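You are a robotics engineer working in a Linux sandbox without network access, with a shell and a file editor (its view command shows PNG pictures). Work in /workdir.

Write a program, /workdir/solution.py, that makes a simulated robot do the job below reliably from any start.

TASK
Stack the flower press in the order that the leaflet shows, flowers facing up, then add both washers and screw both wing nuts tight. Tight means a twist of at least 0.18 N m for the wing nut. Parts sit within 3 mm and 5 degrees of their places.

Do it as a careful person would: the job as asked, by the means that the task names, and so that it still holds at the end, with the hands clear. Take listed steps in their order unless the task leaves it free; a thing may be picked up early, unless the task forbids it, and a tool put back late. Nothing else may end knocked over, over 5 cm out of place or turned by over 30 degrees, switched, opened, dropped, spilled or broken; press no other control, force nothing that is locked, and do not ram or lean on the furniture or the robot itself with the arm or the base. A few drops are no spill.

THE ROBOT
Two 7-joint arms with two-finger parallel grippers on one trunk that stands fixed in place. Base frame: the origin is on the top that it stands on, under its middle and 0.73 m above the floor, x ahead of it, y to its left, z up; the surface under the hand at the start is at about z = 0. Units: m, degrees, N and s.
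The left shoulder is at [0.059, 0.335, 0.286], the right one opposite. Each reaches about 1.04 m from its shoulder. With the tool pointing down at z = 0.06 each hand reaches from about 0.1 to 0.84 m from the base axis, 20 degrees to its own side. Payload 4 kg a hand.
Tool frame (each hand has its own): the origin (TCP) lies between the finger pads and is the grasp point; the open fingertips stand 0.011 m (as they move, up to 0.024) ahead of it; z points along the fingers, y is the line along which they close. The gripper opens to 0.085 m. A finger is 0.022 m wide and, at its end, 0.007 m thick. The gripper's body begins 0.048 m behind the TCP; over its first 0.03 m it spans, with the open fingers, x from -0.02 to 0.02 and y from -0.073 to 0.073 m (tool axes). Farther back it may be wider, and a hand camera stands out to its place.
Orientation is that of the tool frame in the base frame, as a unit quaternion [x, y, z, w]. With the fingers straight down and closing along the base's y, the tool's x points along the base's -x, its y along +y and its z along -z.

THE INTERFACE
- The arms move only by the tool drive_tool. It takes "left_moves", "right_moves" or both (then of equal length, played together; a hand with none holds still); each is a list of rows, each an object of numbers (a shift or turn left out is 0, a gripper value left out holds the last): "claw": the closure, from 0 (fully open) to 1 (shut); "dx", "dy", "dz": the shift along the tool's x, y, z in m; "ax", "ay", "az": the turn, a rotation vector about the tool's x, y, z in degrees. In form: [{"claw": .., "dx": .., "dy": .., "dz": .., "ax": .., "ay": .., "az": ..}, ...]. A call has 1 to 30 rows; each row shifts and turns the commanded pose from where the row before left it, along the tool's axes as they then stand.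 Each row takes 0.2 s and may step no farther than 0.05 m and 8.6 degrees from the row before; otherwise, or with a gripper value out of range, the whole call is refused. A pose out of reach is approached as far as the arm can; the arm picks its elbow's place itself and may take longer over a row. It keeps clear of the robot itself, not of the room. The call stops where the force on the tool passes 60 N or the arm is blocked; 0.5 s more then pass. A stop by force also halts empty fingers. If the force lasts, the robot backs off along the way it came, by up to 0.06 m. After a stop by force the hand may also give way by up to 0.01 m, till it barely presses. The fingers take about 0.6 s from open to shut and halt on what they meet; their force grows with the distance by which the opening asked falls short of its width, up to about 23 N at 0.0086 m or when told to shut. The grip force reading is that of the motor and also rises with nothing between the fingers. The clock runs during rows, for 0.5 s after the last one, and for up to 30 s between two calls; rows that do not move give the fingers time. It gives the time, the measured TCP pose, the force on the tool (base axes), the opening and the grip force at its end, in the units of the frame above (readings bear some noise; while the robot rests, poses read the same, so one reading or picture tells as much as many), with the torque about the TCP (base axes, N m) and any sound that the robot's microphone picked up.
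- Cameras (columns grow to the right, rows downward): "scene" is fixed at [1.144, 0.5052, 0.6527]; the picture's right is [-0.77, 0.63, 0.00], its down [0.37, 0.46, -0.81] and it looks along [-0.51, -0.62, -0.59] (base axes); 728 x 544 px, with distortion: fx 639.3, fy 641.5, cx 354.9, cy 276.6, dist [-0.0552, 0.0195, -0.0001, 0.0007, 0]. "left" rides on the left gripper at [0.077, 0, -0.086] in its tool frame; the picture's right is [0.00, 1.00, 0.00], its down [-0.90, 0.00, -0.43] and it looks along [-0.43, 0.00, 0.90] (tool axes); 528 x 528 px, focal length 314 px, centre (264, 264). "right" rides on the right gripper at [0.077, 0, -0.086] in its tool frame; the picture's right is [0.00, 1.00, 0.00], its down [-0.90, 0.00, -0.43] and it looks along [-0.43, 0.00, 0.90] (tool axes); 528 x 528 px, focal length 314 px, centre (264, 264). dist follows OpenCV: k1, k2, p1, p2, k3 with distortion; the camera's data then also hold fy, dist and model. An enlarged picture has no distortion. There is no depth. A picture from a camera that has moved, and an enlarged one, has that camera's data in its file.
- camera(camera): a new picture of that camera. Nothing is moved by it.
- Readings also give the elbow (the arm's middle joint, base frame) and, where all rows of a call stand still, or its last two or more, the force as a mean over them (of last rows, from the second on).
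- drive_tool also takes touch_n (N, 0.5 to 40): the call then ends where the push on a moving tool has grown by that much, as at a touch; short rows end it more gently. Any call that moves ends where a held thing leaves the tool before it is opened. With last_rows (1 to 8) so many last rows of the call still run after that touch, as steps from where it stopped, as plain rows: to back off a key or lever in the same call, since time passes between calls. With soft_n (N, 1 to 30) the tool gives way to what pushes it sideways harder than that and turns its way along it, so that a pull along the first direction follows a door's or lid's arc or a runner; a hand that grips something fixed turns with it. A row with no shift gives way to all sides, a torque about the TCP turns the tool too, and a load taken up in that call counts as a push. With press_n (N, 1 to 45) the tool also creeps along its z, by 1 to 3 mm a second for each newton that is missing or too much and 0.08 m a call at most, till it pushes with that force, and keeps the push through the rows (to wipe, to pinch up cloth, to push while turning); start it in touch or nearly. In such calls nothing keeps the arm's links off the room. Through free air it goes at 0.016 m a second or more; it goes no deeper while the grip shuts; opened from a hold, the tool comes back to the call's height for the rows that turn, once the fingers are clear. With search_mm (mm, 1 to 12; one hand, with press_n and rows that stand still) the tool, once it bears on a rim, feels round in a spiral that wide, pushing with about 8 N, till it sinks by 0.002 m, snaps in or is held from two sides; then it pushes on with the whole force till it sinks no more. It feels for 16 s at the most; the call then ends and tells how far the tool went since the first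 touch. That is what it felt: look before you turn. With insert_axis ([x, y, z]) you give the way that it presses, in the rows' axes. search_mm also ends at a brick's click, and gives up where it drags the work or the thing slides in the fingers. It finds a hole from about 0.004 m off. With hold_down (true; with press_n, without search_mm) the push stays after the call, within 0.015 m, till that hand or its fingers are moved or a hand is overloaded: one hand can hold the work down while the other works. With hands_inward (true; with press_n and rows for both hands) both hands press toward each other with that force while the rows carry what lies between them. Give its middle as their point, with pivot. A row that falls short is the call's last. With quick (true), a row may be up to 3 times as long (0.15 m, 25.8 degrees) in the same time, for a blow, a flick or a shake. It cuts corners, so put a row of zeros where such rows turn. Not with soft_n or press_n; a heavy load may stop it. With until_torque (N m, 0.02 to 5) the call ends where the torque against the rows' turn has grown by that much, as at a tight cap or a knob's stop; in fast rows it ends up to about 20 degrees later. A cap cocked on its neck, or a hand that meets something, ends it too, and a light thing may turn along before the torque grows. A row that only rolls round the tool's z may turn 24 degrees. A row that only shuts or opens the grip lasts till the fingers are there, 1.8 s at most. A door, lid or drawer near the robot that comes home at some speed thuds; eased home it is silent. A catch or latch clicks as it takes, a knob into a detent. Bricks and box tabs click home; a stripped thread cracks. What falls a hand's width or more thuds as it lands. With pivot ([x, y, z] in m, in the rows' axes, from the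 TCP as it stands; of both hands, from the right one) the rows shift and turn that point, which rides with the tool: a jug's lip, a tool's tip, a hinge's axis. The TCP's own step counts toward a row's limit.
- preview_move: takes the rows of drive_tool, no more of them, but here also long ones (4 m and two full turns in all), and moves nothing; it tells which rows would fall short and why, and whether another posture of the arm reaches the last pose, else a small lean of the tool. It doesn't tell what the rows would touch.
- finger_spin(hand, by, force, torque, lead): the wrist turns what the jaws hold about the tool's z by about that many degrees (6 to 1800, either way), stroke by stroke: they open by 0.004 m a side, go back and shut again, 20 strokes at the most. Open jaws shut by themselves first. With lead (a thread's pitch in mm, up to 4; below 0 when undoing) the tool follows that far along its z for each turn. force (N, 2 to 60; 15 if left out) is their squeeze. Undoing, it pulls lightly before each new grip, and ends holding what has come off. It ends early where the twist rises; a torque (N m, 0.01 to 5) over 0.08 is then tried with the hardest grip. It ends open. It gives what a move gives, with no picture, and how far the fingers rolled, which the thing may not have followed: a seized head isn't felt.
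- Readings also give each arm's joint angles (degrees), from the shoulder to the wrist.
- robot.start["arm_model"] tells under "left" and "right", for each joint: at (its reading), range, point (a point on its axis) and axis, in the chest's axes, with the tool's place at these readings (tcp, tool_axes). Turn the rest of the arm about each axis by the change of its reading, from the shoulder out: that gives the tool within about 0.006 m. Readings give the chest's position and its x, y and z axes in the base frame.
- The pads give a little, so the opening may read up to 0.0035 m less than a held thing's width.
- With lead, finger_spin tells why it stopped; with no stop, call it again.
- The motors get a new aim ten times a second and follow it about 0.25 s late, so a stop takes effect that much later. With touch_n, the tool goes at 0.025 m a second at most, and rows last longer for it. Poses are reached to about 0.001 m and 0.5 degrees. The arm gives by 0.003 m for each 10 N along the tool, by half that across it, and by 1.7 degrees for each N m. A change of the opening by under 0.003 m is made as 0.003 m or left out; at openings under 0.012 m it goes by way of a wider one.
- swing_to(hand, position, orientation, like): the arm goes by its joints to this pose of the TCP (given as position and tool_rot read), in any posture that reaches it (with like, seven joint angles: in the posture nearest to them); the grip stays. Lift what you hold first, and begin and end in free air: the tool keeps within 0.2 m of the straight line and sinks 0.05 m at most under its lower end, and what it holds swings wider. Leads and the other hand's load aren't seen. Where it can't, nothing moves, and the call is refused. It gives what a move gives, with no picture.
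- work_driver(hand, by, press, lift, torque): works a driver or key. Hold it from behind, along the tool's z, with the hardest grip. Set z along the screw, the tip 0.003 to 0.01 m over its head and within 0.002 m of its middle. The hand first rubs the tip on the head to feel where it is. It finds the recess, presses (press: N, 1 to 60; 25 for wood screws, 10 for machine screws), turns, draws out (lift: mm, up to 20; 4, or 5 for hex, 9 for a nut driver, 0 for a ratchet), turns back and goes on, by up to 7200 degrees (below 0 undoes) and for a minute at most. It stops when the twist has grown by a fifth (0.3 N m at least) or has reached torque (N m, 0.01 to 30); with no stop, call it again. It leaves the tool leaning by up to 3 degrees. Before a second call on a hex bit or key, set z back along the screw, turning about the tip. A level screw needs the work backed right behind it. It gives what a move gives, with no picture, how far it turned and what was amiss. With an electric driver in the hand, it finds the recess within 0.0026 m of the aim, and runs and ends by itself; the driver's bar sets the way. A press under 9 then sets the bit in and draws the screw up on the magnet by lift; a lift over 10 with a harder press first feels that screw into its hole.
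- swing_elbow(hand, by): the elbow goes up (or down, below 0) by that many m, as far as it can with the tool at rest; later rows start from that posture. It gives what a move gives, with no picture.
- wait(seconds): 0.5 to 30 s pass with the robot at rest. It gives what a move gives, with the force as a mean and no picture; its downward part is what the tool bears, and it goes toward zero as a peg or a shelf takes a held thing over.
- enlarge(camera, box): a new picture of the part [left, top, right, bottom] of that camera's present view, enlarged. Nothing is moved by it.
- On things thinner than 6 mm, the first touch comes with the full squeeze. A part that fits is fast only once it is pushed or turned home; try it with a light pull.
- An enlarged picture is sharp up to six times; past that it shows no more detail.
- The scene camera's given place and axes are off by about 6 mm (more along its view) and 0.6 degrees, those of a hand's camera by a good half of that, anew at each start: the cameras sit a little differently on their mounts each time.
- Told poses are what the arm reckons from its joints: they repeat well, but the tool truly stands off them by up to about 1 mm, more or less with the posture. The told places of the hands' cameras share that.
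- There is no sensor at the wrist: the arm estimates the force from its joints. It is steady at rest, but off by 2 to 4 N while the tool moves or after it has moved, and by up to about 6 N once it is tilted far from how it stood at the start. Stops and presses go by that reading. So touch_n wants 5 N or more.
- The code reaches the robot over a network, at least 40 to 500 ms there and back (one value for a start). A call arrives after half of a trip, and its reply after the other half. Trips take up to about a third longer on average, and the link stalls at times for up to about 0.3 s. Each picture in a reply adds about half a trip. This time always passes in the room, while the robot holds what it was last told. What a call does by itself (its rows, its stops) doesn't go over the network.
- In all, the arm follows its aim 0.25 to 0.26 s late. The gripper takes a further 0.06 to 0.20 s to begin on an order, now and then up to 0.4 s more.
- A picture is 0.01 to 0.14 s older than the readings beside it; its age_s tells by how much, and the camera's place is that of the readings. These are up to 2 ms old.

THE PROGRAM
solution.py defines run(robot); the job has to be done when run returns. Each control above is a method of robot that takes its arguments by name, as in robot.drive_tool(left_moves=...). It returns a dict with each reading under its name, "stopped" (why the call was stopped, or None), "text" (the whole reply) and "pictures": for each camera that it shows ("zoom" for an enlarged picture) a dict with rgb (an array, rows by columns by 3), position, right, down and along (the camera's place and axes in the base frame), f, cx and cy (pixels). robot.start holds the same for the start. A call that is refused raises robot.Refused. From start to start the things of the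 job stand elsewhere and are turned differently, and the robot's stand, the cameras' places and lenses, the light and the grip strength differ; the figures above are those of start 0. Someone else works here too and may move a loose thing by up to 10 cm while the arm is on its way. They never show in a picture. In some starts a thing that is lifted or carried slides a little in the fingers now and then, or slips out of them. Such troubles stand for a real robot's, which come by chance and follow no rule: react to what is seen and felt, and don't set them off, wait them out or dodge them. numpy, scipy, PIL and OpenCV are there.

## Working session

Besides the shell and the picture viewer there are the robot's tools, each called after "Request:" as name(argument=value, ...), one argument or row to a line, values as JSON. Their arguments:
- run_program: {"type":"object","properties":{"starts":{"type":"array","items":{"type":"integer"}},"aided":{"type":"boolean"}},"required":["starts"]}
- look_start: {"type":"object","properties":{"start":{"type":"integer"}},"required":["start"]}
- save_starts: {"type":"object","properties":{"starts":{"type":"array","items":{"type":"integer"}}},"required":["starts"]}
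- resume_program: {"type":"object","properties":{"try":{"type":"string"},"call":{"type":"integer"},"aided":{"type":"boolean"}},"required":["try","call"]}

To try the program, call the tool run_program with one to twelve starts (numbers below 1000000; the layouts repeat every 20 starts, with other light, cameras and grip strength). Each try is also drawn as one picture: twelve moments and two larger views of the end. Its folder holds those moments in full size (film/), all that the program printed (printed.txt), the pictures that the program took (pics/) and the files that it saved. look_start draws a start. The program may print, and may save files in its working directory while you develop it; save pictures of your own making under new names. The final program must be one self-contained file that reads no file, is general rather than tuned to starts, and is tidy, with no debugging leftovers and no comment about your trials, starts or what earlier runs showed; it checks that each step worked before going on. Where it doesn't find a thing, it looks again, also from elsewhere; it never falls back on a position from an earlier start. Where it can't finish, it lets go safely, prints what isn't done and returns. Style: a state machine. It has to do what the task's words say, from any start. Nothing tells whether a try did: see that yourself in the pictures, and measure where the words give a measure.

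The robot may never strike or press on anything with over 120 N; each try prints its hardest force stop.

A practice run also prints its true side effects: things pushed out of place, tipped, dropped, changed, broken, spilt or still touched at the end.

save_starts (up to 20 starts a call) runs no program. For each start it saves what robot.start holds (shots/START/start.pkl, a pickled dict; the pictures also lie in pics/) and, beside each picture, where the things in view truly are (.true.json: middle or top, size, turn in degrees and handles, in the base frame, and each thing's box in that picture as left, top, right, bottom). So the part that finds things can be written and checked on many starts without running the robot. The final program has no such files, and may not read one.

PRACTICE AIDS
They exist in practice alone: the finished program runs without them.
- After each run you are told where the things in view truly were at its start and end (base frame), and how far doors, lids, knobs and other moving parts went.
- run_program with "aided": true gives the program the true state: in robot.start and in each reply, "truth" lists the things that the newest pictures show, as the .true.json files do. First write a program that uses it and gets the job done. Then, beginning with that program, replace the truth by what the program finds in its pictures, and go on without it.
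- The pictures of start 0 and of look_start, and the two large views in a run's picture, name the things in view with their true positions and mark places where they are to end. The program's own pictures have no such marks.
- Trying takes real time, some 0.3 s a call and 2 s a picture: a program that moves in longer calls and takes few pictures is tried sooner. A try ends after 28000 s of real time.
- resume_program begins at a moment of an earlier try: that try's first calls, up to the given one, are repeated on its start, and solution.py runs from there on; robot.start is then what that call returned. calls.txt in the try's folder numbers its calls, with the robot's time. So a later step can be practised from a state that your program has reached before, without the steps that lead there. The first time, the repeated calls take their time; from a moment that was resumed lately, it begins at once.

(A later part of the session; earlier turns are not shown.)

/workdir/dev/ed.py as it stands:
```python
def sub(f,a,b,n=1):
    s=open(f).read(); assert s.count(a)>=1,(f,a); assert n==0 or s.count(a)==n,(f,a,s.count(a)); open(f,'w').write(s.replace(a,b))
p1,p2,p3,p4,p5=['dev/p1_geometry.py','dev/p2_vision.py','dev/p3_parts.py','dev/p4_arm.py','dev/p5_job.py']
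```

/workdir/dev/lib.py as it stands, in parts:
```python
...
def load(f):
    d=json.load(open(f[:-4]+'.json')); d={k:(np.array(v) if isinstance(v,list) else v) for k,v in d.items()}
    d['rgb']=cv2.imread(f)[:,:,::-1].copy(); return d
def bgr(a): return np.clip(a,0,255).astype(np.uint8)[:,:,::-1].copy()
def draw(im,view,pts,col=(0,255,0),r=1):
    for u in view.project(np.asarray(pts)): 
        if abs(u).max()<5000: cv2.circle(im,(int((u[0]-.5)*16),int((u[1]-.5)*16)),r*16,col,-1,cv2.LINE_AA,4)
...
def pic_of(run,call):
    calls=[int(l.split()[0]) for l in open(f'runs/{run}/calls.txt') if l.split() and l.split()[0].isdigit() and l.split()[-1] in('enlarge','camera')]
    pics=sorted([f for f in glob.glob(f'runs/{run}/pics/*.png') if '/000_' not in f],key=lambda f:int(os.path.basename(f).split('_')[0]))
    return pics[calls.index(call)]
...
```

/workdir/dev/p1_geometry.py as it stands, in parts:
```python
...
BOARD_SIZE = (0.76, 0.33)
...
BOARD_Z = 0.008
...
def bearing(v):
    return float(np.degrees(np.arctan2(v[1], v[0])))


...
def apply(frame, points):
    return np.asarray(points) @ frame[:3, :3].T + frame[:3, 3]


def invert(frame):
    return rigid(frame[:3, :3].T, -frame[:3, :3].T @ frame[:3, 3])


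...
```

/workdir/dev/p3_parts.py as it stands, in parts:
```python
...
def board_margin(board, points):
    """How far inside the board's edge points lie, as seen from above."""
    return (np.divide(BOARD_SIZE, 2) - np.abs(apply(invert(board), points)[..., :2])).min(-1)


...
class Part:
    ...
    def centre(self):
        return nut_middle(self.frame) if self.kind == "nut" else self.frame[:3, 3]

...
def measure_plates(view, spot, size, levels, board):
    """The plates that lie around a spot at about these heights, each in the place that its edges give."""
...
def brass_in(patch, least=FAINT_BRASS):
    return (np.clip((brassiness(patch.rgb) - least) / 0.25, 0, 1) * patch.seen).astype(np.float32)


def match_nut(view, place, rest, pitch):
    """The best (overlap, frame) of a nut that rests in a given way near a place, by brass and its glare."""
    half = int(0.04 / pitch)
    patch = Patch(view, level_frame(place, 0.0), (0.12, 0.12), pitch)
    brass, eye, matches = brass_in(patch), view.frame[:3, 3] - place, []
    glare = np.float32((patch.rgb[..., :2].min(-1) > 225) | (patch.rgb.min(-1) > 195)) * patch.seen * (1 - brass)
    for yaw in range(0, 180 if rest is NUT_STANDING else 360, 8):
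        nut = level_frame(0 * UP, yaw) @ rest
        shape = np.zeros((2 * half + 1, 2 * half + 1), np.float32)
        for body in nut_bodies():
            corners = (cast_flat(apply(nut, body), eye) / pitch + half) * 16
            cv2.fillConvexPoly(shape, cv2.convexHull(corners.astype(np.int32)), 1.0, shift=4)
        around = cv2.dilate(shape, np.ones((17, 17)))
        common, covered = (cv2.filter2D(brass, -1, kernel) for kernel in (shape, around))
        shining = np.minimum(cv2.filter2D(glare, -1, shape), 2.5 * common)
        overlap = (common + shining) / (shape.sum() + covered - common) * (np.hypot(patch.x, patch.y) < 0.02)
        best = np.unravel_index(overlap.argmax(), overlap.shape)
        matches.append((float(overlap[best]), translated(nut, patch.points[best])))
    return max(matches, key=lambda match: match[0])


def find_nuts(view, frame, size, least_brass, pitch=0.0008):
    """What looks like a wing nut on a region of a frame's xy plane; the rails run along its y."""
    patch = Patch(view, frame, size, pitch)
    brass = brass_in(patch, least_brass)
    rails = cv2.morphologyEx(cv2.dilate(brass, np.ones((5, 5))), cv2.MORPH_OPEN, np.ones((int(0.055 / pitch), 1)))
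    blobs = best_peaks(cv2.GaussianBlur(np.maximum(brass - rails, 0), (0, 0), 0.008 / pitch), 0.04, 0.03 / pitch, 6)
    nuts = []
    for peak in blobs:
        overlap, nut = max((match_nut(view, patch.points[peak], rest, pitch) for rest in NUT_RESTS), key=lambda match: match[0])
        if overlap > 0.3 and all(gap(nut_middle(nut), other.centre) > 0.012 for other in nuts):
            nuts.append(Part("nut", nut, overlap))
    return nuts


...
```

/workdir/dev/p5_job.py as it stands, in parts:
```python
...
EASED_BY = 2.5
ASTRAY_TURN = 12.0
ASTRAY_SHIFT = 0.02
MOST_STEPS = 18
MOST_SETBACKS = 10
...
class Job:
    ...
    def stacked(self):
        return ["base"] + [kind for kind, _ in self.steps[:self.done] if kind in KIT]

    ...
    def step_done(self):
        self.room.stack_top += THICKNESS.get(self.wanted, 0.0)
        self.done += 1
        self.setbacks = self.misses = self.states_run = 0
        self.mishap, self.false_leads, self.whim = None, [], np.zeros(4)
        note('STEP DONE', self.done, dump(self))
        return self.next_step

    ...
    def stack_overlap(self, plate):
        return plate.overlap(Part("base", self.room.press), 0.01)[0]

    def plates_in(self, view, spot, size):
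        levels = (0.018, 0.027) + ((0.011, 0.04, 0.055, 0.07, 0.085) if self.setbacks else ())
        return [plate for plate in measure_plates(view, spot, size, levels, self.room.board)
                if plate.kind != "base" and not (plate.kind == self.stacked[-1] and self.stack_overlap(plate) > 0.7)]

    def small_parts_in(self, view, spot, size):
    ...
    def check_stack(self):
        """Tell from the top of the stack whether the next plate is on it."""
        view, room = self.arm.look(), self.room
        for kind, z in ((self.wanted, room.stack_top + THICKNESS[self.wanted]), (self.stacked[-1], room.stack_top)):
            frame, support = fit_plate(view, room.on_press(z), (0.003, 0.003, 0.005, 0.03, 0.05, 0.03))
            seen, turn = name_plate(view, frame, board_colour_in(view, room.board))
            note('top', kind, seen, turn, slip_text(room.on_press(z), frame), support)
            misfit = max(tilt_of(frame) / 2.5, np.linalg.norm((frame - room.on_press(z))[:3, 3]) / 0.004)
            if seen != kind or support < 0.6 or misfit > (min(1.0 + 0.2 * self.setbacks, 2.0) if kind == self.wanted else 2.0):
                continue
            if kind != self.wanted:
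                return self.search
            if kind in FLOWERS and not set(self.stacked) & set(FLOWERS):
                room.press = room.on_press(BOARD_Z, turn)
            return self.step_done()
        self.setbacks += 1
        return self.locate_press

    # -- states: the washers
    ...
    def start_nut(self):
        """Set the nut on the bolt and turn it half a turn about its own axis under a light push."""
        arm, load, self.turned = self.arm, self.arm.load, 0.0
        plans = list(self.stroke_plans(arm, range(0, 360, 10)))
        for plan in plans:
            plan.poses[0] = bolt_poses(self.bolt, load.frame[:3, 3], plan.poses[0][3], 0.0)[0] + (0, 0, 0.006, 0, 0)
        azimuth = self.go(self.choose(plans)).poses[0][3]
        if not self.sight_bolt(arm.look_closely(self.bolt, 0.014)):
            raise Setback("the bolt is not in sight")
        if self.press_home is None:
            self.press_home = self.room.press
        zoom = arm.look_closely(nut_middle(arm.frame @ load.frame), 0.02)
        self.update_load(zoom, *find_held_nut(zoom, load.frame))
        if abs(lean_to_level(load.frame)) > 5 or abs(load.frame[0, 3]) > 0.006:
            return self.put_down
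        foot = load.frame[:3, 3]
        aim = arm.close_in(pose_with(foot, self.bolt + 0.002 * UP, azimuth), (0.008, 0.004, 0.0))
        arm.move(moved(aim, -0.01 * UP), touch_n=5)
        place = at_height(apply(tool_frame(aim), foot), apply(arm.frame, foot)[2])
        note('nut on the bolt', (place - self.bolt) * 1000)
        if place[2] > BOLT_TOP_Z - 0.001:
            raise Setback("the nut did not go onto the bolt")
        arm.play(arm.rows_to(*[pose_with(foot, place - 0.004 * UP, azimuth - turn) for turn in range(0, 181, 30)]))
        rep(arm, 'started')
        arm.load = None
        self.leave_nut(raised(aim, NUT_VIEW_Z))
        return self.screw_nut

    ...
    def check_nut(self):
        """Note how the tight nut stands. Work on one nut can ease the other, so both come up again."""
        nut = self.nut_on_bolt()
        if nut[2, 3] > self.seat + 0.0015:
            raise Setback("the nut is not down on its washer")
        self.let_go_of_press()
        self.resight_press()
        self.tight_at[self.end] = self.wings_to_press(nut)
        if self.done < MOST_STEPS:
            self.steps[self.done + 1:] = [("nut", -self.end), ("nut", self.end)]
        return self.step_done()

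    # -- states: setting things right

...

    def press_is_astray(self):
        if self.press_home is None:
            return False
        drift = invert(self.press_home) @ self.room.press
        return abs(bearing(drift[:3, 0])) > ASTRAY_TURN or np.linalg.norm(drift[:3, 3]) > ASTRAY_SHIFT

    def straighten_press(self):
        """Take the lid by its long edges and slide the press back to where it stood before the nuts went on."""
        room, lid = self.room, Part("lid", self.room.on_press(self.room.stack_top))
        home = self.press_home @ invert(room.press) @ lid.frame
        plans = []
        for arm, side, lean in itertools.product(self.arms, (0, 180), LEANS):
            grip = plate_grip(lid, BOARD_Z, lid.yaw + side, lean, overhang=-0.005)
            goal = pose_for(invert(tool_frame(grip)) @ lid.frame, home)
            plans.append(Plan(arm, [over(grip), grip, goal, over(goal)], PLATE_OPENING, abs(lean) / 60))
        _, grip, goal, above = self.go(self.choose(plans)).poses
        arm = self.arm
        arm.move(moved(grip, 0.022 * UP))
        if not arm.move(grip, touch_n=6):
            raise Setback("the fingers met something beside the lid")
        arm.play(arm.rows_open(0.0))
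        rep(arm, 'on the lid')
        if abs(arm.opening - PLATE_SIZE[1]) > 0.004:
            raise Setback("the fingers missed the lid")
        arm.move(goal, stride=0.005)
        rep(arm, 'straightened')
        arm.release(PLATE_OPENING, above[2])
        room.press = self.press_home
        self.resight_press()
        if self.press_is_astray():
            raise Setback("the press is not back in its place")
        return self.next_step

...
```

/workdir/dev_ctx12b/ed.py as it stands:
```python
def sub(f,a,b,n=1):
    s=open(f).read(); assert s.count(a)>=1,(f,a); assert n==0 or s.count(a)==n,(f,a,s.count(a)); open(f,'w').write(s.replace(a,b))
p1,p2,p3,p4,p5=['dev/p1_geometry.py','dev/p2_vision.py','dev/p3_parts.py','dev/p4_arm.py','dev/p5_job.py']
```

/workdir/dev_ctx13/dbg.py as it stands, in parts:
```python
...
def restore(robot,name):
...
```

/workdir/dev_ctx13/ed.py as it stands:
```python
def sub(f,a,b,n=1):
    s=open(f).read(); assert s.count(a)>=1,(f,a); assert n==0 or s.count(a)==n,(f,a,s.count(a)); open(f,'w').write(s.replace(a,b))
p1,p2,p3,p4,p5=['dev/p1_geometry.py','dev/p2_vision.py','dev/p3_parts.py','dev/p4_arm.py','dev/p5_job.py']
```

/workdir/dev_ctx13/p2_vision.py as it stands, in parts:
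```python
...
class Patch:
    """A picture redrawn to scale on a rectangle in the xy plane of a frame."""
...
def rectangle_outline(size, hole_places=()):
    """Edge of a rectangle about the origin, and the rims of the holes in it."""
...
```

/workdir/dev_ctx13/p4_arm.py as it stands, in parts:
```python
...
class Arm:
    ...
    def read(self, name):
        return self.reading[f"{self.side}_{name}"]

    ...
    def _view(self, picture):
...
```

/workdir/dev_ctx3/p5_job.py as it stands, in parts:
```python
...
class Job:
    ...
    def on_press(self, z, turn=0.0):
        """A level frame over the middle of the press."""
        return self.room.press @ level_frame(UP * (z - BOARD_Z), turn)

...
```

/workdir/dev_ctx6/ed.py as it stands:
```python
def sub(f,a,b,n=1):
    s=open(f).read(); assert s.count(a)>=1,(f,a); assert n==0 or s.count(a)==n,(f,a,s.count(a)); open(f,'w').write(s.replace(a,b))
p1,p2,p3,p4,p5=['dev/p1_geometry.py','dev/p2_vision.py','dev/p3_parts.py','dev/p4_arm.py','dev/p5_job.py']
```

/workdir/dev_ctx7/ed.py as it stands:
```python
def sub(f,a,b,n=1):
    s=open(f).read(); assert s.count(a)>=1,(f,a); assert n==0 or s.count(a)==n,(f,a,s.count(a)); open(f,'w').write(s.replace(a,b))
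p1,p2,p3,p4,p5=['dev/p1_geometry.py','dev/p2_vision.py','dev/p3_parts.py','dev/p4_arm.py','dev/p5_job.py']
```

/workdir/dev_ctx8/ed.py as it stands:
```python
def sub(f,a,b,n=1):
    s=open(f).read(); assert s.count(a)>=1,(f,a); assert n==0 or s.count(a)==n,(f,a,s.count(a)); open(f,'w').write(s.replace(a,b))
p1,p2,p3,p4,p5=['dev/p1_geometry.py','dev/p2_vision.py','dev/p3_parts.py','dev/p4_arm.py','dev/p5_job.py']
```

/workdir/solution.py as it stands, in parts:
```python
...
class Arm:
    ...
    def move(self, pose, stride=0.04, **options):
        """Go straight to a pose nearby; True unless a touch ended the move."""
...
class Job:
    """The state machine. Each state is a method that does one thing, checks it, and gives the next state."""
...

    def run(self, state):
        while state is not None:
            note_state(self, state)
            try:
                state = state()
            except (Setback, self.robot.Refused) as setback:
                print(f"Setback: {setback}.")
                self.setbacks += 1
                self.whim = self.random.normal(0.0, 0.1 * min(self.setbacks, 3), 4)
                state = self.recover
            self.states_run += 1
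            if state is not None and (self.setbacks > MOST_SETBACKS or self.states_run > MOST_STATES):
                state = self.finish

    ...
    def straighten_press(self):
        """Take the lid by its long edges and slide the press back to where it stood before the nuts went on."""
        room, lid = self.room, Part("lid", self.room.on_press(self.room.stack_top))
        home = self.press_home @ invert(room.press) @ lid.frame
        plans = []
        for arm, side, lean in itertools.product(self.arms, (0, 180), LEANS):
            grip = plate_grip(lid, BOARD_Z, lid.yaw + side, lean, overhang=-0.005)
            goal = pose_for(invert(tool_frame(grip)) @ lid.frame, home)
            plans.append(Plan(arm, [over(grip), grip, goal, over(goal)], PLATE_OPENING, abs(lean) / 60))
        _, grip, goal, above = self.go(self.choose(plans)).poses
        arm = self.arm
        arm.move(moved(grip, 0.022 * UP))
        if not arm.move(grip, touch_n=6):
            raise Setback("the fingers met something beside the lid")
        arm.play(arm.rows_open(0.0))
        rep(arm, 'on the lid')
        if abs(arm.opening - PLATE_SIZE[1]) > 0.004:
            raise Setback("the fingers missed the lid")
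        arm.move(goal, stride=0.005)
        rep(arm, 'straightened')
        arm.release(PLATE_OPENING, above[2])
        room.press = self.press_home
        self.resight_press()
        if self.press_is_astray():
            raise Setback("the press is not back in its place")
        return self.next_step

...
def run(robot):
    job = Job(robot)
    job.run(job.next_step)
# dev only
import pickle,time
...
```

View /tmp/tf.png

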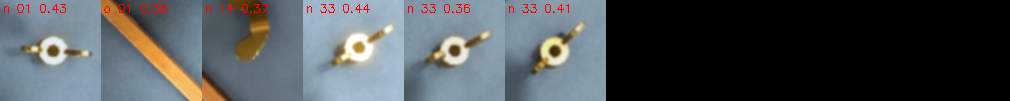

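```bash
cd /workdir && python3 - <<'EOF'
exec(open('dev/ed.py').read())
sub(p3,'0.04, 0.03 / pitch','0.018, 0.03 / pitch'); sub(p3,'2.5 * common','3.5 * common'); sub(p3,'cv2.dilate(brass, np.ones((5, 5)))','cv2.dilate(brass_in(patch), np.ones((5, 5)))')
EOF
for s in 1001 1010 1022; do echo == $s; grep -v "^     q " runs/050_start$s/printed.txt | cut -c1-190 | grep -B9 -A12 "^Setback"; done
```

```text
== 1001
     miss [ 0.041 -0.097 -3.053] 1.163 0.009
     entry r p [548.1  52.5  85.5] [-45.3   0.3] err [-0.1 -0.4  0.2] F [2.1, -2.3, 1.1] w 0.0548  
     entered [-0.  -0.1  0.3] [ 0.8 -0.1  0. ] 1.0
     down r p [548.8  53.   59.9] [-45.3   0.3] err [ 0.6 -0.2  0.3] F [-0.3, -0.1, 1.7] w 0.0548  
> check_stack ('marigold', 0) t 242.8 n 185 cpu 39
     top marigold marigold 0.0 [-0.8 -0.3  0.2] [-0.1 -0.  -0.1] 0.951
     STEP DONE 6 job186.pkl
> take_plate ('spacer', 0) t 242.8 n 186 cpu 39
     plan left [  0.648   0.366   0.116 224.247   0.   ] 0.482
Setback: the board is not in sight.
> recover ('spacer', 0) t 255.9 n 190 cpu 40
> revisit_press ('spacer', 0) t 258.0 n 191 cpu 40
     plan left [  0.549   0.073   0.159 269.657   0.   ] 0.74
> check_stack ('spacer', 0) t 260.1 n 192 cpu 40
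     top spacer marigold 0.0 [-0.6  0.8 -3.6] [ 0.2  0.8 -0.2] 0.965
     top marigold marigold 0.0 [-0.6  0.8  0.4] [ 0.2  0.8 -0.2] 0.979
> search ('spacer', 0) t 260.1 n 193 cpu 40
     plan left [   0.555    0.055    0.258 -134.       0.   ] 0.713
     stock lid 461,-15,27.1 y134 t1 s2.02 | spacer 822,-49,27.3 y132 t2 s1.54 | spacer 765,199,33.8 y45 t0 s1.50 | spacer 744,256,-11.7 y45 t8 s1.43 under spacer
> take_plate ('spacer', 0) t 262.2 n 195 cpu 47
     plan left [  0.447   0.334   0.116 312.836   0.   ] 0.5
     stock spacer 448,334,18.3 y133 t1 s1.89
== 1010
     stroke [479.   43.8  90.8] az 25 F [-1.3, -0.5, 3.9] Tz -0.15 w 12.3  
> screw_nut ('nut', 1) t 719.2 n 482 cpu 94
     nut on bolt [-0.691  0.499  0.31 ] 47.458 0.997
     eased -70.211 {}
> check_press ('nut', 1) t 719.2 n 483 cpu 95
     plan right [ 0.51  -0.014  0.258 46.     0.   ] 0.66
     press [ 0.505 -0.017  0.064] 112.732
> hold_press ('nut', 1) t 725.8 n 485 cpu 97
     plan left [  0.489  -0.063   0.131 210.    -50.   ] -0.064
Setback: no arm can get there.
> recover ('nut', 1) t 743.7 n 489 cpu 99
> locate_press ('nut', 1) t 752.0 n 493 cpu 99
     plan left [   0.505   -0.017    0.258 -134.       0.   ] 0.693
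     press [ 0.503 -0.016  0.063] 112.707
     stock nut 427,-64,14.7 y-166 t90 s0.64
> revisit_press ('nut', 1) t 756.9 n 495 cpu 102
     plan left [ 0.478  0.044  0.122 20.     0.   ] 0.639
> screw_nut ('nut', 1) t 765.0 n 496 cpu 102
     nut on bolt [ 0.282 -0.028  0.168] 47.229 1.769
     eased -65.478 {}
> check_press ('nut', 1) t 765.0 n 497 cpu 103
     plan left [   0.504   -0.016    0.258 -134.       0.   ] 0.686
== 1022
     plan right [  0.351  -0.179   0.122 204.791   0.   ] 0.091
     stroke [ 353.1 -178.5   89.6] az 25 F [0.8, 0.9, 4.3] Tz 0.14 w 12.3  
     stroke [ 351.4 -179.1   89.6] az 25 F [-1.1, -0.3, 3.6] Tz 0.03 w 12.3  
     stroke [ 350.8 -178.6   89.4] az 25 F [-0.2, -0.2, 4.3] Tz 0.15 w 12.3  
> screw_nut ('nut', -1) t 967.0 n 625 cpu 120
     nut on bolt [-0.856  0.059  0.387] 47.164 1.162
     eased 41.788 {1: 164.32320575398228}
> check_press ('nut', -1) t 967.0 n 626 cpu 122
     plan right [  0.416  -0.172   0.258 180.      0.   ] 0.694
Setback: the press is not in sight.
> recover ('nut', -1) t 970.4 n 628 cpu 123
> locate_press ('nut', -1) t 972.1 n 629 cpu 123
     plan right [  0.416  -0.172   0.258 180.      0.   ] 0.699
     press [ 0.412 -0.206  0.062] -24.694
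     stock 
> revisit_press ('nut', -1) t 973.3 n 631 cpu 125
     plan right [  0.352  -0.178   0.122 160.      0.   ] 0.673
> screw_nut ('nut', -1) t 976.8 n 632 cpu 125
     nut on bolt [-1.43  -0.393  0.477] 47.512 1.747
     eased 72.206 {1: 164.32320575398228}
> check_press ('nut', -1) t 976.8 n 633 cpu 126
     plan right [  0.411  -0.206   0.258 180.      0.   ] 0.694
```

```bash
cd /workdir && ls runs/050_start1022 runs/050_start1022/film; for r in runs/050_start*; do echo $r; grep "calibrated" $r/printed.txt | tail -1 | cut -c60-140; grep -E "^     press |^> straighten" $r/printed.txt | cut -c1-60 | tr '\n' ';'; echo; done
```

```text
runs/050_start1022:
calls.txt
film
film.png
job114.pkl
job139.pkl
job163.pkl
job185.pkl
job208.pkl
job253.pkl
job277.pkl
job300.pkl
job326.pkl
job351.pkl
job547.pkl
job65.pkl
job738.pkl
job740.pkl
job742.pkl
job91.pkl
pics
printed.txt
solution.py
times.txt

runs/050_start1022/film:
00_0s.png
01_36s.png
02_96s.png
03_136s.png
04_191s.png
05_266s.png
06_416s.png
07_576s.png
08_710s.png
09_835s.png
10_1028s.png
11_1159s.png
runs/050_start1001
.056] 0.118 8 [0.548 0.053] 134.914 [0.964 1.009 1.028]
     press [0.55  0.054 0.018] 134.975;     press [0.544 0.052 0.064] 133.179;     press [0.546 0.054 0.064] 131.819;     press [0.577 0.067 0.064] 102.727;> straighten_press ('nut', -1) t 964.5 n 633 cpu 127;     press [0.545 0.052 0.063] 134.716;     press [0.546 0.052 0.063] 134.519;     press [0.544 0.051 0.063] 131.952;     press [0.546 0.052 0.063] 130.041;
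runs/050_start1010
-0.048] 0.193 8 [ 0.506 -0.02 ] 117.582 [1.041 1.008 0.952]
     press [ 0.51  -0.022  0.02 ] 118.049;     press [ 0.505 -0.017  0.064] 112.732;     press [ 0.503 -0.016  0.063] 112.707;     press [ 0.503 -0.016  0.063] 112.814;     press [ 0.506 -0.017  0.062] 111.983;     press [ 0.515 -0.016  0.063] 103.569;> straighten_press ('nut', -1) t 1093.6 n 671 cpu 132;     press [ 0.51  -0.018  0.062] 117.779;     press [ 0.51  -0.017  0.064] 117.538;     press [ 0.509 -0.018  0.064] 115.332;     press [ 0.513 -0.019  0.062] 113.159;
runs/050_start1012
 -0.044] 0.197 8 [0.477 0.053] 135.435 [1.035 0.995 0.971]
     press [0.478 0.051 0.023] 135.087;     press [0.473 0.051 0.063] 132.949;     press [0.476 0.053 0.063] 130.586;     press [0.503 0.066 0.063] 103.214;> straighten_press ('nut', -1) t 1009.0 n 629 cpu 117;     press [0.476 0.052 0.063] 135.617;     press [0.475 0.052 0.063] 135.64;     press [0.476 0.052 0.063] 135.019;     press [0.477 0.053 0.063] 133.06;
runs/050_start1014
.013] 0.185 8 [ 0.477 -0.018] 135.113 [0.92  1.016 1.071]
     press [ 0.476 -0.018  0.016] 134.836;     press [ 0.486 -0.013  0.063] 142.616;     press [ 0.478 -0.021  0.065] 132.466;     press [ 0.482 -0.017  0.064] 128.308;> straighten_press ('nut', -1) t 915.0 n 579 cpu 99;     press [ 0.481 -0.014  0.064] 143.059;     press [ 0.485 -0.007  0.064] 138.321;     press [ 0.486 -0.009  0.064] 134.573;     press [ 0.488 -0.009  0.064] 133.161;
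runs/050_start1019
 -0.018] 0.145 8 [ 0.407 -0.016] 135.425 [0.988 1.017 0.995]
     press [ 0.403 -0.02   0.015] 135.035;     press [ 0.405 -0.02   0.063] 132.851;     press [ 0.407 -0.017  0.063] 131.219;     press [0.436 0.001 0.064] 104.867;> straighten_press ('nut', -1) t 913.3 n 577 cpu 110;     press [ 0.407 -0.021  0.063] 134.739;     press [ 0.407 -0.02   0.063] 134.801;     press [ 0.402 -0.025  0.063] 131.08;     press [ 0.403 -0.025  0.062] 130.657;
runs/050_start1020
-0.004] 0.229 8 [ 0.627 -0.17 ] 82.12 [0.963 0.989 1.051]
     press [ 0.622 -0.171  0.012] 81.777;     press [ 0.62  -0.169  0.065] 76.273;     press [ 0.62  -0.171  0.065] 76.622;     press [ 0.659 -0.197  0.063] 35.243;> straighten_press ('nut', -1) t 1009.8 n 596 cpu 108;     press [ 0.626 -0.17   0.064] 82.222;     press [ 0.626 -0.17   0.064] 81.721;     press [ 0.627 -0.171  0.064] 80.22;     press [ 0.629 -0.173  0.064] 78.55;
runs/050_start1022
 -0.025] 0.281 8 [ 0.417 -0.176] 14.668 [0.998 1.002 1.001]
     press [ 0.417 -0.175  0.022] 14.828;     press [ 0.417 -0.171  0.064] 8.012;     press [ 0.419 -0.172  0.062] 5.376;     press [ 0.412 -0.206  0.062] -24.694;     press [ 0.412 -0.206  0.062] -24.976;> straighten_press ('nut', -1) t 979.5 n 635 cpu 127;     press [ 0.418 -0.178  0.064] 15.23;     press [ 0.418 -0.179  0.066] 15.572;     press [ 0.419 -0.175  0.062] 13.516;
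runs/050_start1033
.089] 0.285 8 [ 0.443 -0.053] 134.99 [1.016 1.013 0.972]
     press [ 0.438 -0.052  0.018] 135.012;     press [ 0.44  -0.053  0.064] 133.778;     press [ 0.441 -0.052  0.063] 132.897;     press [ 0.445 -0.047  0.063] 126.313;     press [ 0.443 -0.047  0.063] 124.881;
```

View /workdir/runs/050_start1022/film.png

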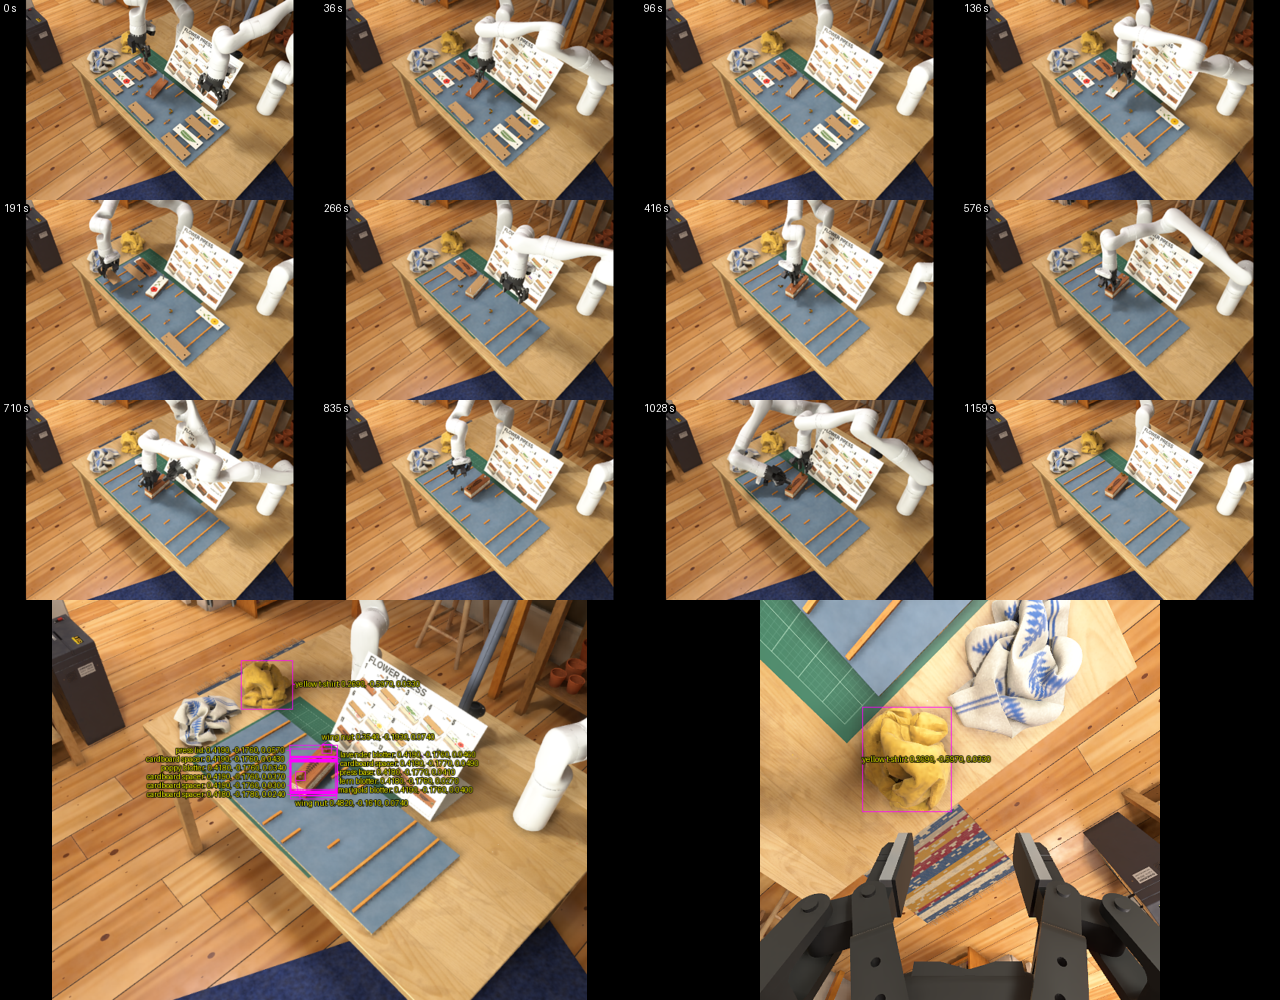

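```bash
cd /workdir && grep -n -E "spacer 6[3-6][0-9],3[5-7]|0\.6[3-6][0-9]* +0\.3[5-7]" runs/050_start1001/printed.txt | cut -c1-250; python3 -c "
exec(open('dev/lib.py').read())
run='050_start1001'
job=restore(None,f'runs/{run}/job186.pkl'); arm=job.arms[0]; arm.reading['left_gripper_width']=0.07
v=arm._view(load(pic_of(run,190)))
im=bgr(v.rgb*(0.6+0.4*v.clear[...,None])); draw(im,v,apply(job.room.board,rectangle_outline(np.subtract(BOARD_SIZE,0.04))[0]),r=2)
print(Patch(v,job.room.board,np.subtract(BOARD_SIZE,0.04),0.004).seen.sum(), board_margin(job.room.board,np.array([0.648,0.366,0])))
cv2.imwrite('/tmp/b.png',im)
"; grep -c "board is not in sight" runs/*/printed.txt | grep -v ":0"
```

```text
55:     stock marigold 267,153,18.7 y134 t0 s2.11 | fern 387,273,17.7 y136 t0 s2.08 | spacer 327,213,19.1 y134 t1 s2.02 | spacer 447,333,19.7 y132 t2 s1.57 | lid 451,-7,25.1 y134 t1 s1.49 | spacer 649,366,-18.9 y44 t4 s1.46
152:     plan left [  0.648   0.366   0.116 224.247   0.   ] 0.482
0 -0.1233179063580073
runs/025_start6/printed.txt:10
runs/050_start1001/printed.txt:1
```

View /tmp/b.png

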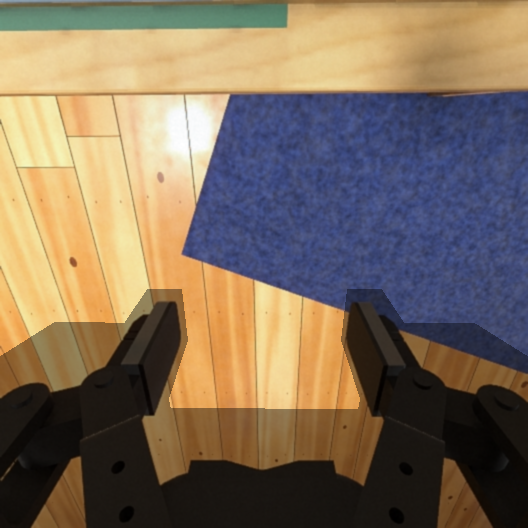

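```bash
cd /workdir && python3 - <<'EOF'
exec(open('dev/ed.py').read())
sub(p5,'''        levels = (0.018, 0.027) + ((0.011, 0.04, 0.055, 0.07, 0.085) if self.setbacks else ())
        return [plate for plate in measure_plates(view, spot, size, levels, self.room.board)
                if plate.kind != "base" and not (plate.kind == self.stacked[-1] and self.stack_overlap(plate) > 0.7)]
''','''        """Loose plates; after setbacks they are sought at more heights and farther from the board."""
        levels = (0.018, 0.027) + ((0.011, 0.04, 0.055, 0.07, 0.085) if self.setbacks else ())
        reach = 0.12 if self.setbacks > 1 else 0.04
        return [plate for plate in measure_plates(view, spot, size, levels, self.room.board)
                if plate.kind != "base" and not (plate.kind == self.stacked[-1] and self.stack_overlap(plate) > 0.7)
                and plate.centre[2] > -0.008 and board_margin(self.room.board, plate.centre) > -reach]
''')
sub(p5,'''        if self.press_home is None:
            self.press_home = self.room.press
''','')
sub(p5,'''                room.press = room.on_press(BOARD_Z, turn)
            return self.step_done()
''','''                room.press = room.on_press(BOARD_Z, turn)
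            if kind == "lid":
                self.press_home = room.press
            return self.step_done()
''')
sub(p5,'''            self.steps[self.done + 1:] = [("nut", -self.end), ("nut", self.end)]
        return self.step_done()
''','''            self.steps[self.done + 1:] = [("nut", -self.end), ("nut", self.end)]
        then = self.step_done()
        return self.straighten_press if len(self.tight_at) == 2 and self.press_is_astray(FINAL_DRIFT) else then
''')
sub(p5,'''ASTRAY_TURN = 12.0
ASTRAY_SHIFT = 0.02
''','''WORKING_DRIFT = (0.02, 12.0)
FINAL_DRIFT = (0.003, 2.0)
''')
sub(p5,'''    def press_is_astray(self):
        if self.press_home is None:
            return False
        drift = invert(self.press_home) @ self.room.press
        return abs(bearing(drift[:3, 0])) > ASTRAY_TURN or np.linalg.norm(drift[:3, 3]) > ASTRAY_SHIFT
''','''    def press_is_astray(self, allowed=WORKING_DRIFT):
        """Whether the press has shifted or turned by more than is allowed since the lid went on."""
        if self.press_home is None:
            return False
        drift = invert(self.press_home) @ self.room.press
        return np.linalg.norm(drift[:3, 3]) > allowed[0] or abs(bearing(drift[:3, 0])) > allowed[1]
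''')
sub(p5,'''slide the press back to where it stood before the nuts went on."""''','''slide the press back to where it stood."""''')
EOF
grep -n "press_home\|room.press =\|room.press=" dev/p5_job.py; grep -h "^     stock" runs/050_start*/printed.txt runs/048*/printed.txt | tr '|' '\n' | grep -E "spacer|fern|poppy|marigold|lavender|lid" | sed 's/ *stock//' | awk '{split($2,a,","); if (a[3]<8) print}' | head -20
```

```text
134:        self.mishap, self.press_home, self.press_in_doubt = None, None, False
314:            self.room.press = level_frame(at_height(top.centre, BOARD_Z), yaw + wrap(top.yaw - yaw, 180))
332:        self.room.press = press_between(tops)
340:            self.room.press = translated(self.room.press, top - self.bolt)
433:            arm.mount, self.room.press = mount, press
585:                room.press = room.on_press(BOARD_Z, turn)
587:                self.press_home = room.press
827:            self.room.press = translated(self.room.press, at_height(nut[:3, 3] - self.bolt, 0.0))
908:            self.room.press = self.room.on_press(BOARD_Z, 180.0)
1008:        if self.press_home is None:
1010:        drift = invert(self.press_home) @ self.room.press
1016:        home = self.press_home @ invert(room.press) @ lid.frame
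1034:        room.press = self.press_home
 spacer 649,366,-18.9 y44 t4 s1.46
 spacer 744,256,-11.7 y45 t8 s1.43 under spacer
```

```bash
cd /workdir && python3 - <<'EOF'
exec(open('dev/ed.py').read())
sub(p5,"arm.move(goal, stride=0.005)","arm.move(goal, stride=0.005, touch_n=20)")
EOF
cat > final.py <<'EOF'
import glob,re,ast
s=''.join(open(f).read() for f in sorted(glob.glob('/workdir/dev/p[0-9]*.py')))
s=''.join(l for l in s.splitlines(True) if not re.match(r'\s*(note|note_state|rep|show)\(',l))
for a,b in (("    def run(self, state):\n","    def run(self):\n        state = self.next_step\n"),("    job = Job(robot)\n    job.run(job.next_step)\n","    Job(robot).run()\n")):
    assert s.count(a)==1,a; s=s.replace(a,b)
ast.parse(s); open('/workdir/solution.py','w').write(s)
EOF
python3 final.py; wc solution.py; python3 -m pyflakes solution.py 2>&1 | head -3; awk 'length>120{print FILENAME":"FNR": "length}' solution.py | wc -l; awk 'length>120 && !/^ *(note|rep|show)\(/{print FILENAME":"FNR":"$0}' dev/p[1-4]*.py
```

```text
  2404  14194 121402 solution.py
python3.13: No module named pyflakes
60
dev/p3_parts.py:109:    pairs += [(leaflet_cell(step) + (x, t, 0), (1, 0, 0)) for step in range(10) if step % 5 < 4 for t in (0.017, 0.019, 0.021)]
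dev/p3_parts.py:117:    ruled, support = fit_outline([view], leaflet_rules(), leaflet_sheet(leaflet), (0.005, 0.005, 0.002, 0.01, 0.01, 0.01),
dev/p3_parts.py:197:    """Tell from its colours which part lies in a frame (None if none), and by how much to turn the frame to its head."""
dev/p3_parts.py:202:    if material == "" or middle.seen.mean() < 0.7 or (material_of(whole.rgb[margin], board_colour) == material).mean() < 0.6:
dev/p3_parts.py:208:        printed = middle.seen & (np.abs(middle.y) < 0.016) & (red < np.minimum(red[3:7].mean(0), red[-7:-3].mean(0)) - 0.17)
dev/p3_parts.py:240:    guesses = [frame @ nudge([*slide, 0, 0, 0]) for slide in slides] + [frame @ nudge([0, 0, 0, *turn]) for turn in turns]
dev/p3_parts.py:357:    fits = [fit_washer(view, frame, (0.003, 0.001, 0.003, 0.05, 0.15)) for frame in (known, rigid(known[:3, :3], place))]
dev/p3_parts.py:376:    return [hub] + [np.array([(side * x, y, z) for x, z in WING_OUTLINE for y in (-0.0014, 0.0014)]) for side in (1, -1)]
dev/p3_parts.py:397:                if all(cv2.pointPolygonTest(other, flat(point + 0.0003 * normal).tolist(), False) < 0 for other in others):
dev/p3_parts.py:451:    rails = cv2.morphologyEx(cv2.dilate(brass_in(patch), np.ones((5, 5))), cv2.MORPH_OPEN, np.ones((int(0.055 / pitch), 1)))
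dev/p3_parts.py:455:        overlap, nut = max((match_nut(view, patch.points[peak], rest, pitch) for rest in NUT_RESTS), key=lambda match: match[0])
dev/p4_arm.py:192:        return np.concatenate([hand, links], axis=1), np.concatenate([spheres[:, 3], np.full(links.shape[1], LINK_RADIUS)])
dev/p4_arm.py:227:            arcs = [[via(z, share, np.clip(share + lead, 0, 1)) for share in (0.0, 0.35, 0.65, 1.0)] for lead in (0, 0.5, -0.5)]
dev/p4_arm.py:348:        """Rows are relative, so over a long way the aim drifts from the robot's: by whatever exceeds the joints' slack."""
dev/p4_arm.py:351:        self.aim = self.aim @ nudge(np.concatenate([unit(part) * max(np.linalg.norm(part) - slack, 0.0) for part, slack in parts]))
dev/p4_arm.py:420:            bodies.append(box_corners((-0.013, 0.013), side * np.array([inner - 0.0015, inner + 0.012]), (-0.02, tip + 0.002)))
dev/p4_arm.py:421:            bodies.append(np.vstack([box_corners((-0.02, 0.02), side * np.array([inner - 0.002, inner + 0.028]), [tip - 0.03]),
```

```bash
cd /workdir && cp solution.py /tmp/before_wrap.py; awk 'length>120 && !/^ *(note|rep|show)\(/{print FNR":"$0}' dev/p5*.py
```

```text
54:    return apply(tool_frame(pose), box_corners(FINGER_WIDTH * np.linspace(-0.5, 0.5, 5), [*ys, *-ys], [fingertip_reach(width)]))
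90:    poses = np.array([pose_with((0.045 + 0.0005 * min(lean, 0), aside, depth), at_height(centre, BOLT_TOP_Z), azimuth, lean)
218:        plans = [Plan(arm, [pose_with((0, 0, 0.25), at_height(spot + pull * (middle - spot), BOARD_Z), across + turn, lean)],
220:                 for arm, turn, lean, pull in itertools.product(self.arms, range(0, 360, 30), (0, 12, 25), (0, 0.25, 0.5))]
253:        return found + [part for part in on_lid if min(gap(part.centre, bolt_top(self.room.press, end)) for end in (1, -1)) > 0.011]
297:        """Note how a small part sits in the hand. A picture tells little of its height, so what was known counts too."""
321:        radius, scales, slack = (0.022, (0.93, 0.98, 1.03, 1.08), 0.015) if self.arm.mount is None else (0.01, (1.0,), 0.0025)
383:        plans = [Plan(arm, [pose_with(apply(arm.camera_in_tool, distance * UP), target, facing + turn, lean)], FULL_OPENING,
385:                 for arm, distance, turn, lean in itertools.product(self.arms, (0.31, 0.35), (0, 15, -15), (0, -10, -20, -30))]
387:        leaflet, support = fit_leaflet(view, leaflet, (0.03, 0.03, 0.004, 0.005, 0.005, 0.03), (0.04, 0.025, 0.012, 0.004))
408:            if self.wanted in KIT and any(self.stack_overlap(plate) > 0 for plate in self.in_stock()) and not self.to_calibrate:
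421:            plans.append(self.best([Plan(arm, press_viewpoints(centre, along + turn + slack, lean, [0.0], [depth]), FULL_OPENING,
489:                plan.cost += 0.5 * max(1.7 - plate.score, 0.0) + abs(plate.frame[2, 1]) - 5.0 * (self.stack_overlap(plate) > 0)
498:                plans += self.carrying_plans(plate, [(goal, cost + 1.0) for goal, cost in self.rail_goals(plate.kind)], self.put_down)
520:        hole = min(apply(arm.frame @ arm.load.frame, HOLES - THICKNESS[self.wanted] * UP), key=lambda hole: gap(hole, eye))
521:        top, score = seek(arm.look_closely(hole, 0.008), ring_outline(BOLT_FLAT_RADIUS), at_height(hole, BOLT_TOP_Z), 0.002, 0.0001)
580:            if seen != kind or support < 0.6 or misfit > (min(1.0 + 0.2 * self.setbacks, 2.0) if kind == self.wanted else 2.0):
602:                room = room_at(finger_prints(pinch(washer.centre, 0.0, width, grip[3]) if bare else grip, WASHER_OPENING, width))
604:                cost = abs(lean - bare * CORNER_LEAN) / 60 + 2.0 * (room < 0.001).any() + np.maximum(1 - room / 0.008, 0).mean() * 4
605:                yield Plan(arm, [over(grip), grip], WASHER_OPENING, cost + 5.0 * (at_bolt is None) - washer.score, washer, self.lift_washer)
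606:        for arm, way, turn in itertools.product(self.arms, range(0, 360, 15), (90, -90)) if bare and floor == BOARD_Z else ():
615:        washer = self.approach(self.choose([plan for part in self.in_stock() for plan in self.washer_plans(part)]), 0.015)
663:        aim = arm.close_in(pose_with(load.frame[:3, 3], self.bolt + (WASHER_THICKNESS + 0.002) * UP, viewpoint[3], lean),
700:        for azimuth, sweep in itertools.product(azimuths, sweeps) if arm.mount is not None and arm is not self.room.holder else ():
701:            poses = [pinch(place, 0.0, 2 * HUB_RADIUS, azimuth - turn) for turn in np.arange(0.0, sweep + 1, STROKE_STEP)]
703:            yield Plan(arm, [raised(poses[0], NUT_VIEW_Z), *poses], NUT_OPENING, (180 - sweep) / 60 + max(wrist - 95, 0) / 150)
706:        self.go(self.choose([plan for arm in self.arms for plan in self.stroke_plans(arm, range(0, 360, 20), (180.0, 90.0))]))
713:        room_to_stand = floor == BOARD_Z and min(room_at(landing).min(), board_margin(self.room.board, landing).min() - 0.008) > 0.008
717:            return Plan(arm, [over(grip), grip], opening, cost + 2.5 * tight.any() + 4 * tight.mean() - nut.score, nut, then)
821:                self.go(self.choose([Plan(arm, [np.array([*at_height(self.bolt, NUT_VIEW_Z), azimuth, 0.0])], NUT_OPENING)
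822:                                     for azimuth in range(0, 360, 15) if np.abs(wrap(np.array(tried) - azimuth)).min() > 40]))
844:        return self.go(self.choose(self.stroke_plans(self.arm, (wings, wings + 180), (180.0, 135.0, 90.0, 45.0)))).poses[1:]
882:        places, far_bolt = apply(room.on_press(room.stack_top), HOLDING_SPOTS * self.end), bolt_top(room.press, -self.end)
892:                to_far_nut = np.maximum(np.hypot(*finger.T[:2]) - WING_RADIUS, finger[:, 2] + BOLT_TOP_Z - room.post_top).min()
896:                    yield Plan(holder, [raised(pose, CARRY_Z + 0.015), pose], 0.0, 1.0 - min(widest, 1.0) + 3.0 * (widest < 0))
985:        costs = 60 * np.maximum(0.042 - room, 0) + 2 * np.linalg.norm(spots - self.room.press[:3, 3], axis=1) + 1.0 * ~seen
987:        return [(level_frame(spots[k], turn) @ lifted, costs[k]) for k in np.argsort(costs)[:60:3] for turn in range(0, 360, 45)]
1047:            self.go(self.choose([Plan(arm, bolt_poses(self.bolt, 0.02 * UP, azimuth, lean)[:1], FULL_OPENING, abs(lean) / 60)
1048:                                 for arm, azimuth, lean in itertools.product(self.arms, range(0, 360, 30), LEANS) if arm.mount is not None]))
1051:        self.go(self.choose([Plan(arm, [pose_with((0.02, 0.0, 0.085), middle, along + turn, lean)], FULL_OPENING, abs(lean) / 60)
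1052:                             for arm, turn, lean in itertools.product(self.arms, range(0, 360, 45), LEANS) if arm.mount is not None]))
1061:            if kind != self.wanted or arm.mount is None or self.setbacks % 3 == 0 or kind == "nut" and arm.opening > HUB_WIDTHS[1]:
1076:        tidying += [lambda: self.arm.release(min(self.arm.opening + 0.014, FULL_OPENING), CARRY_Z), self.let_go_of_press]
```

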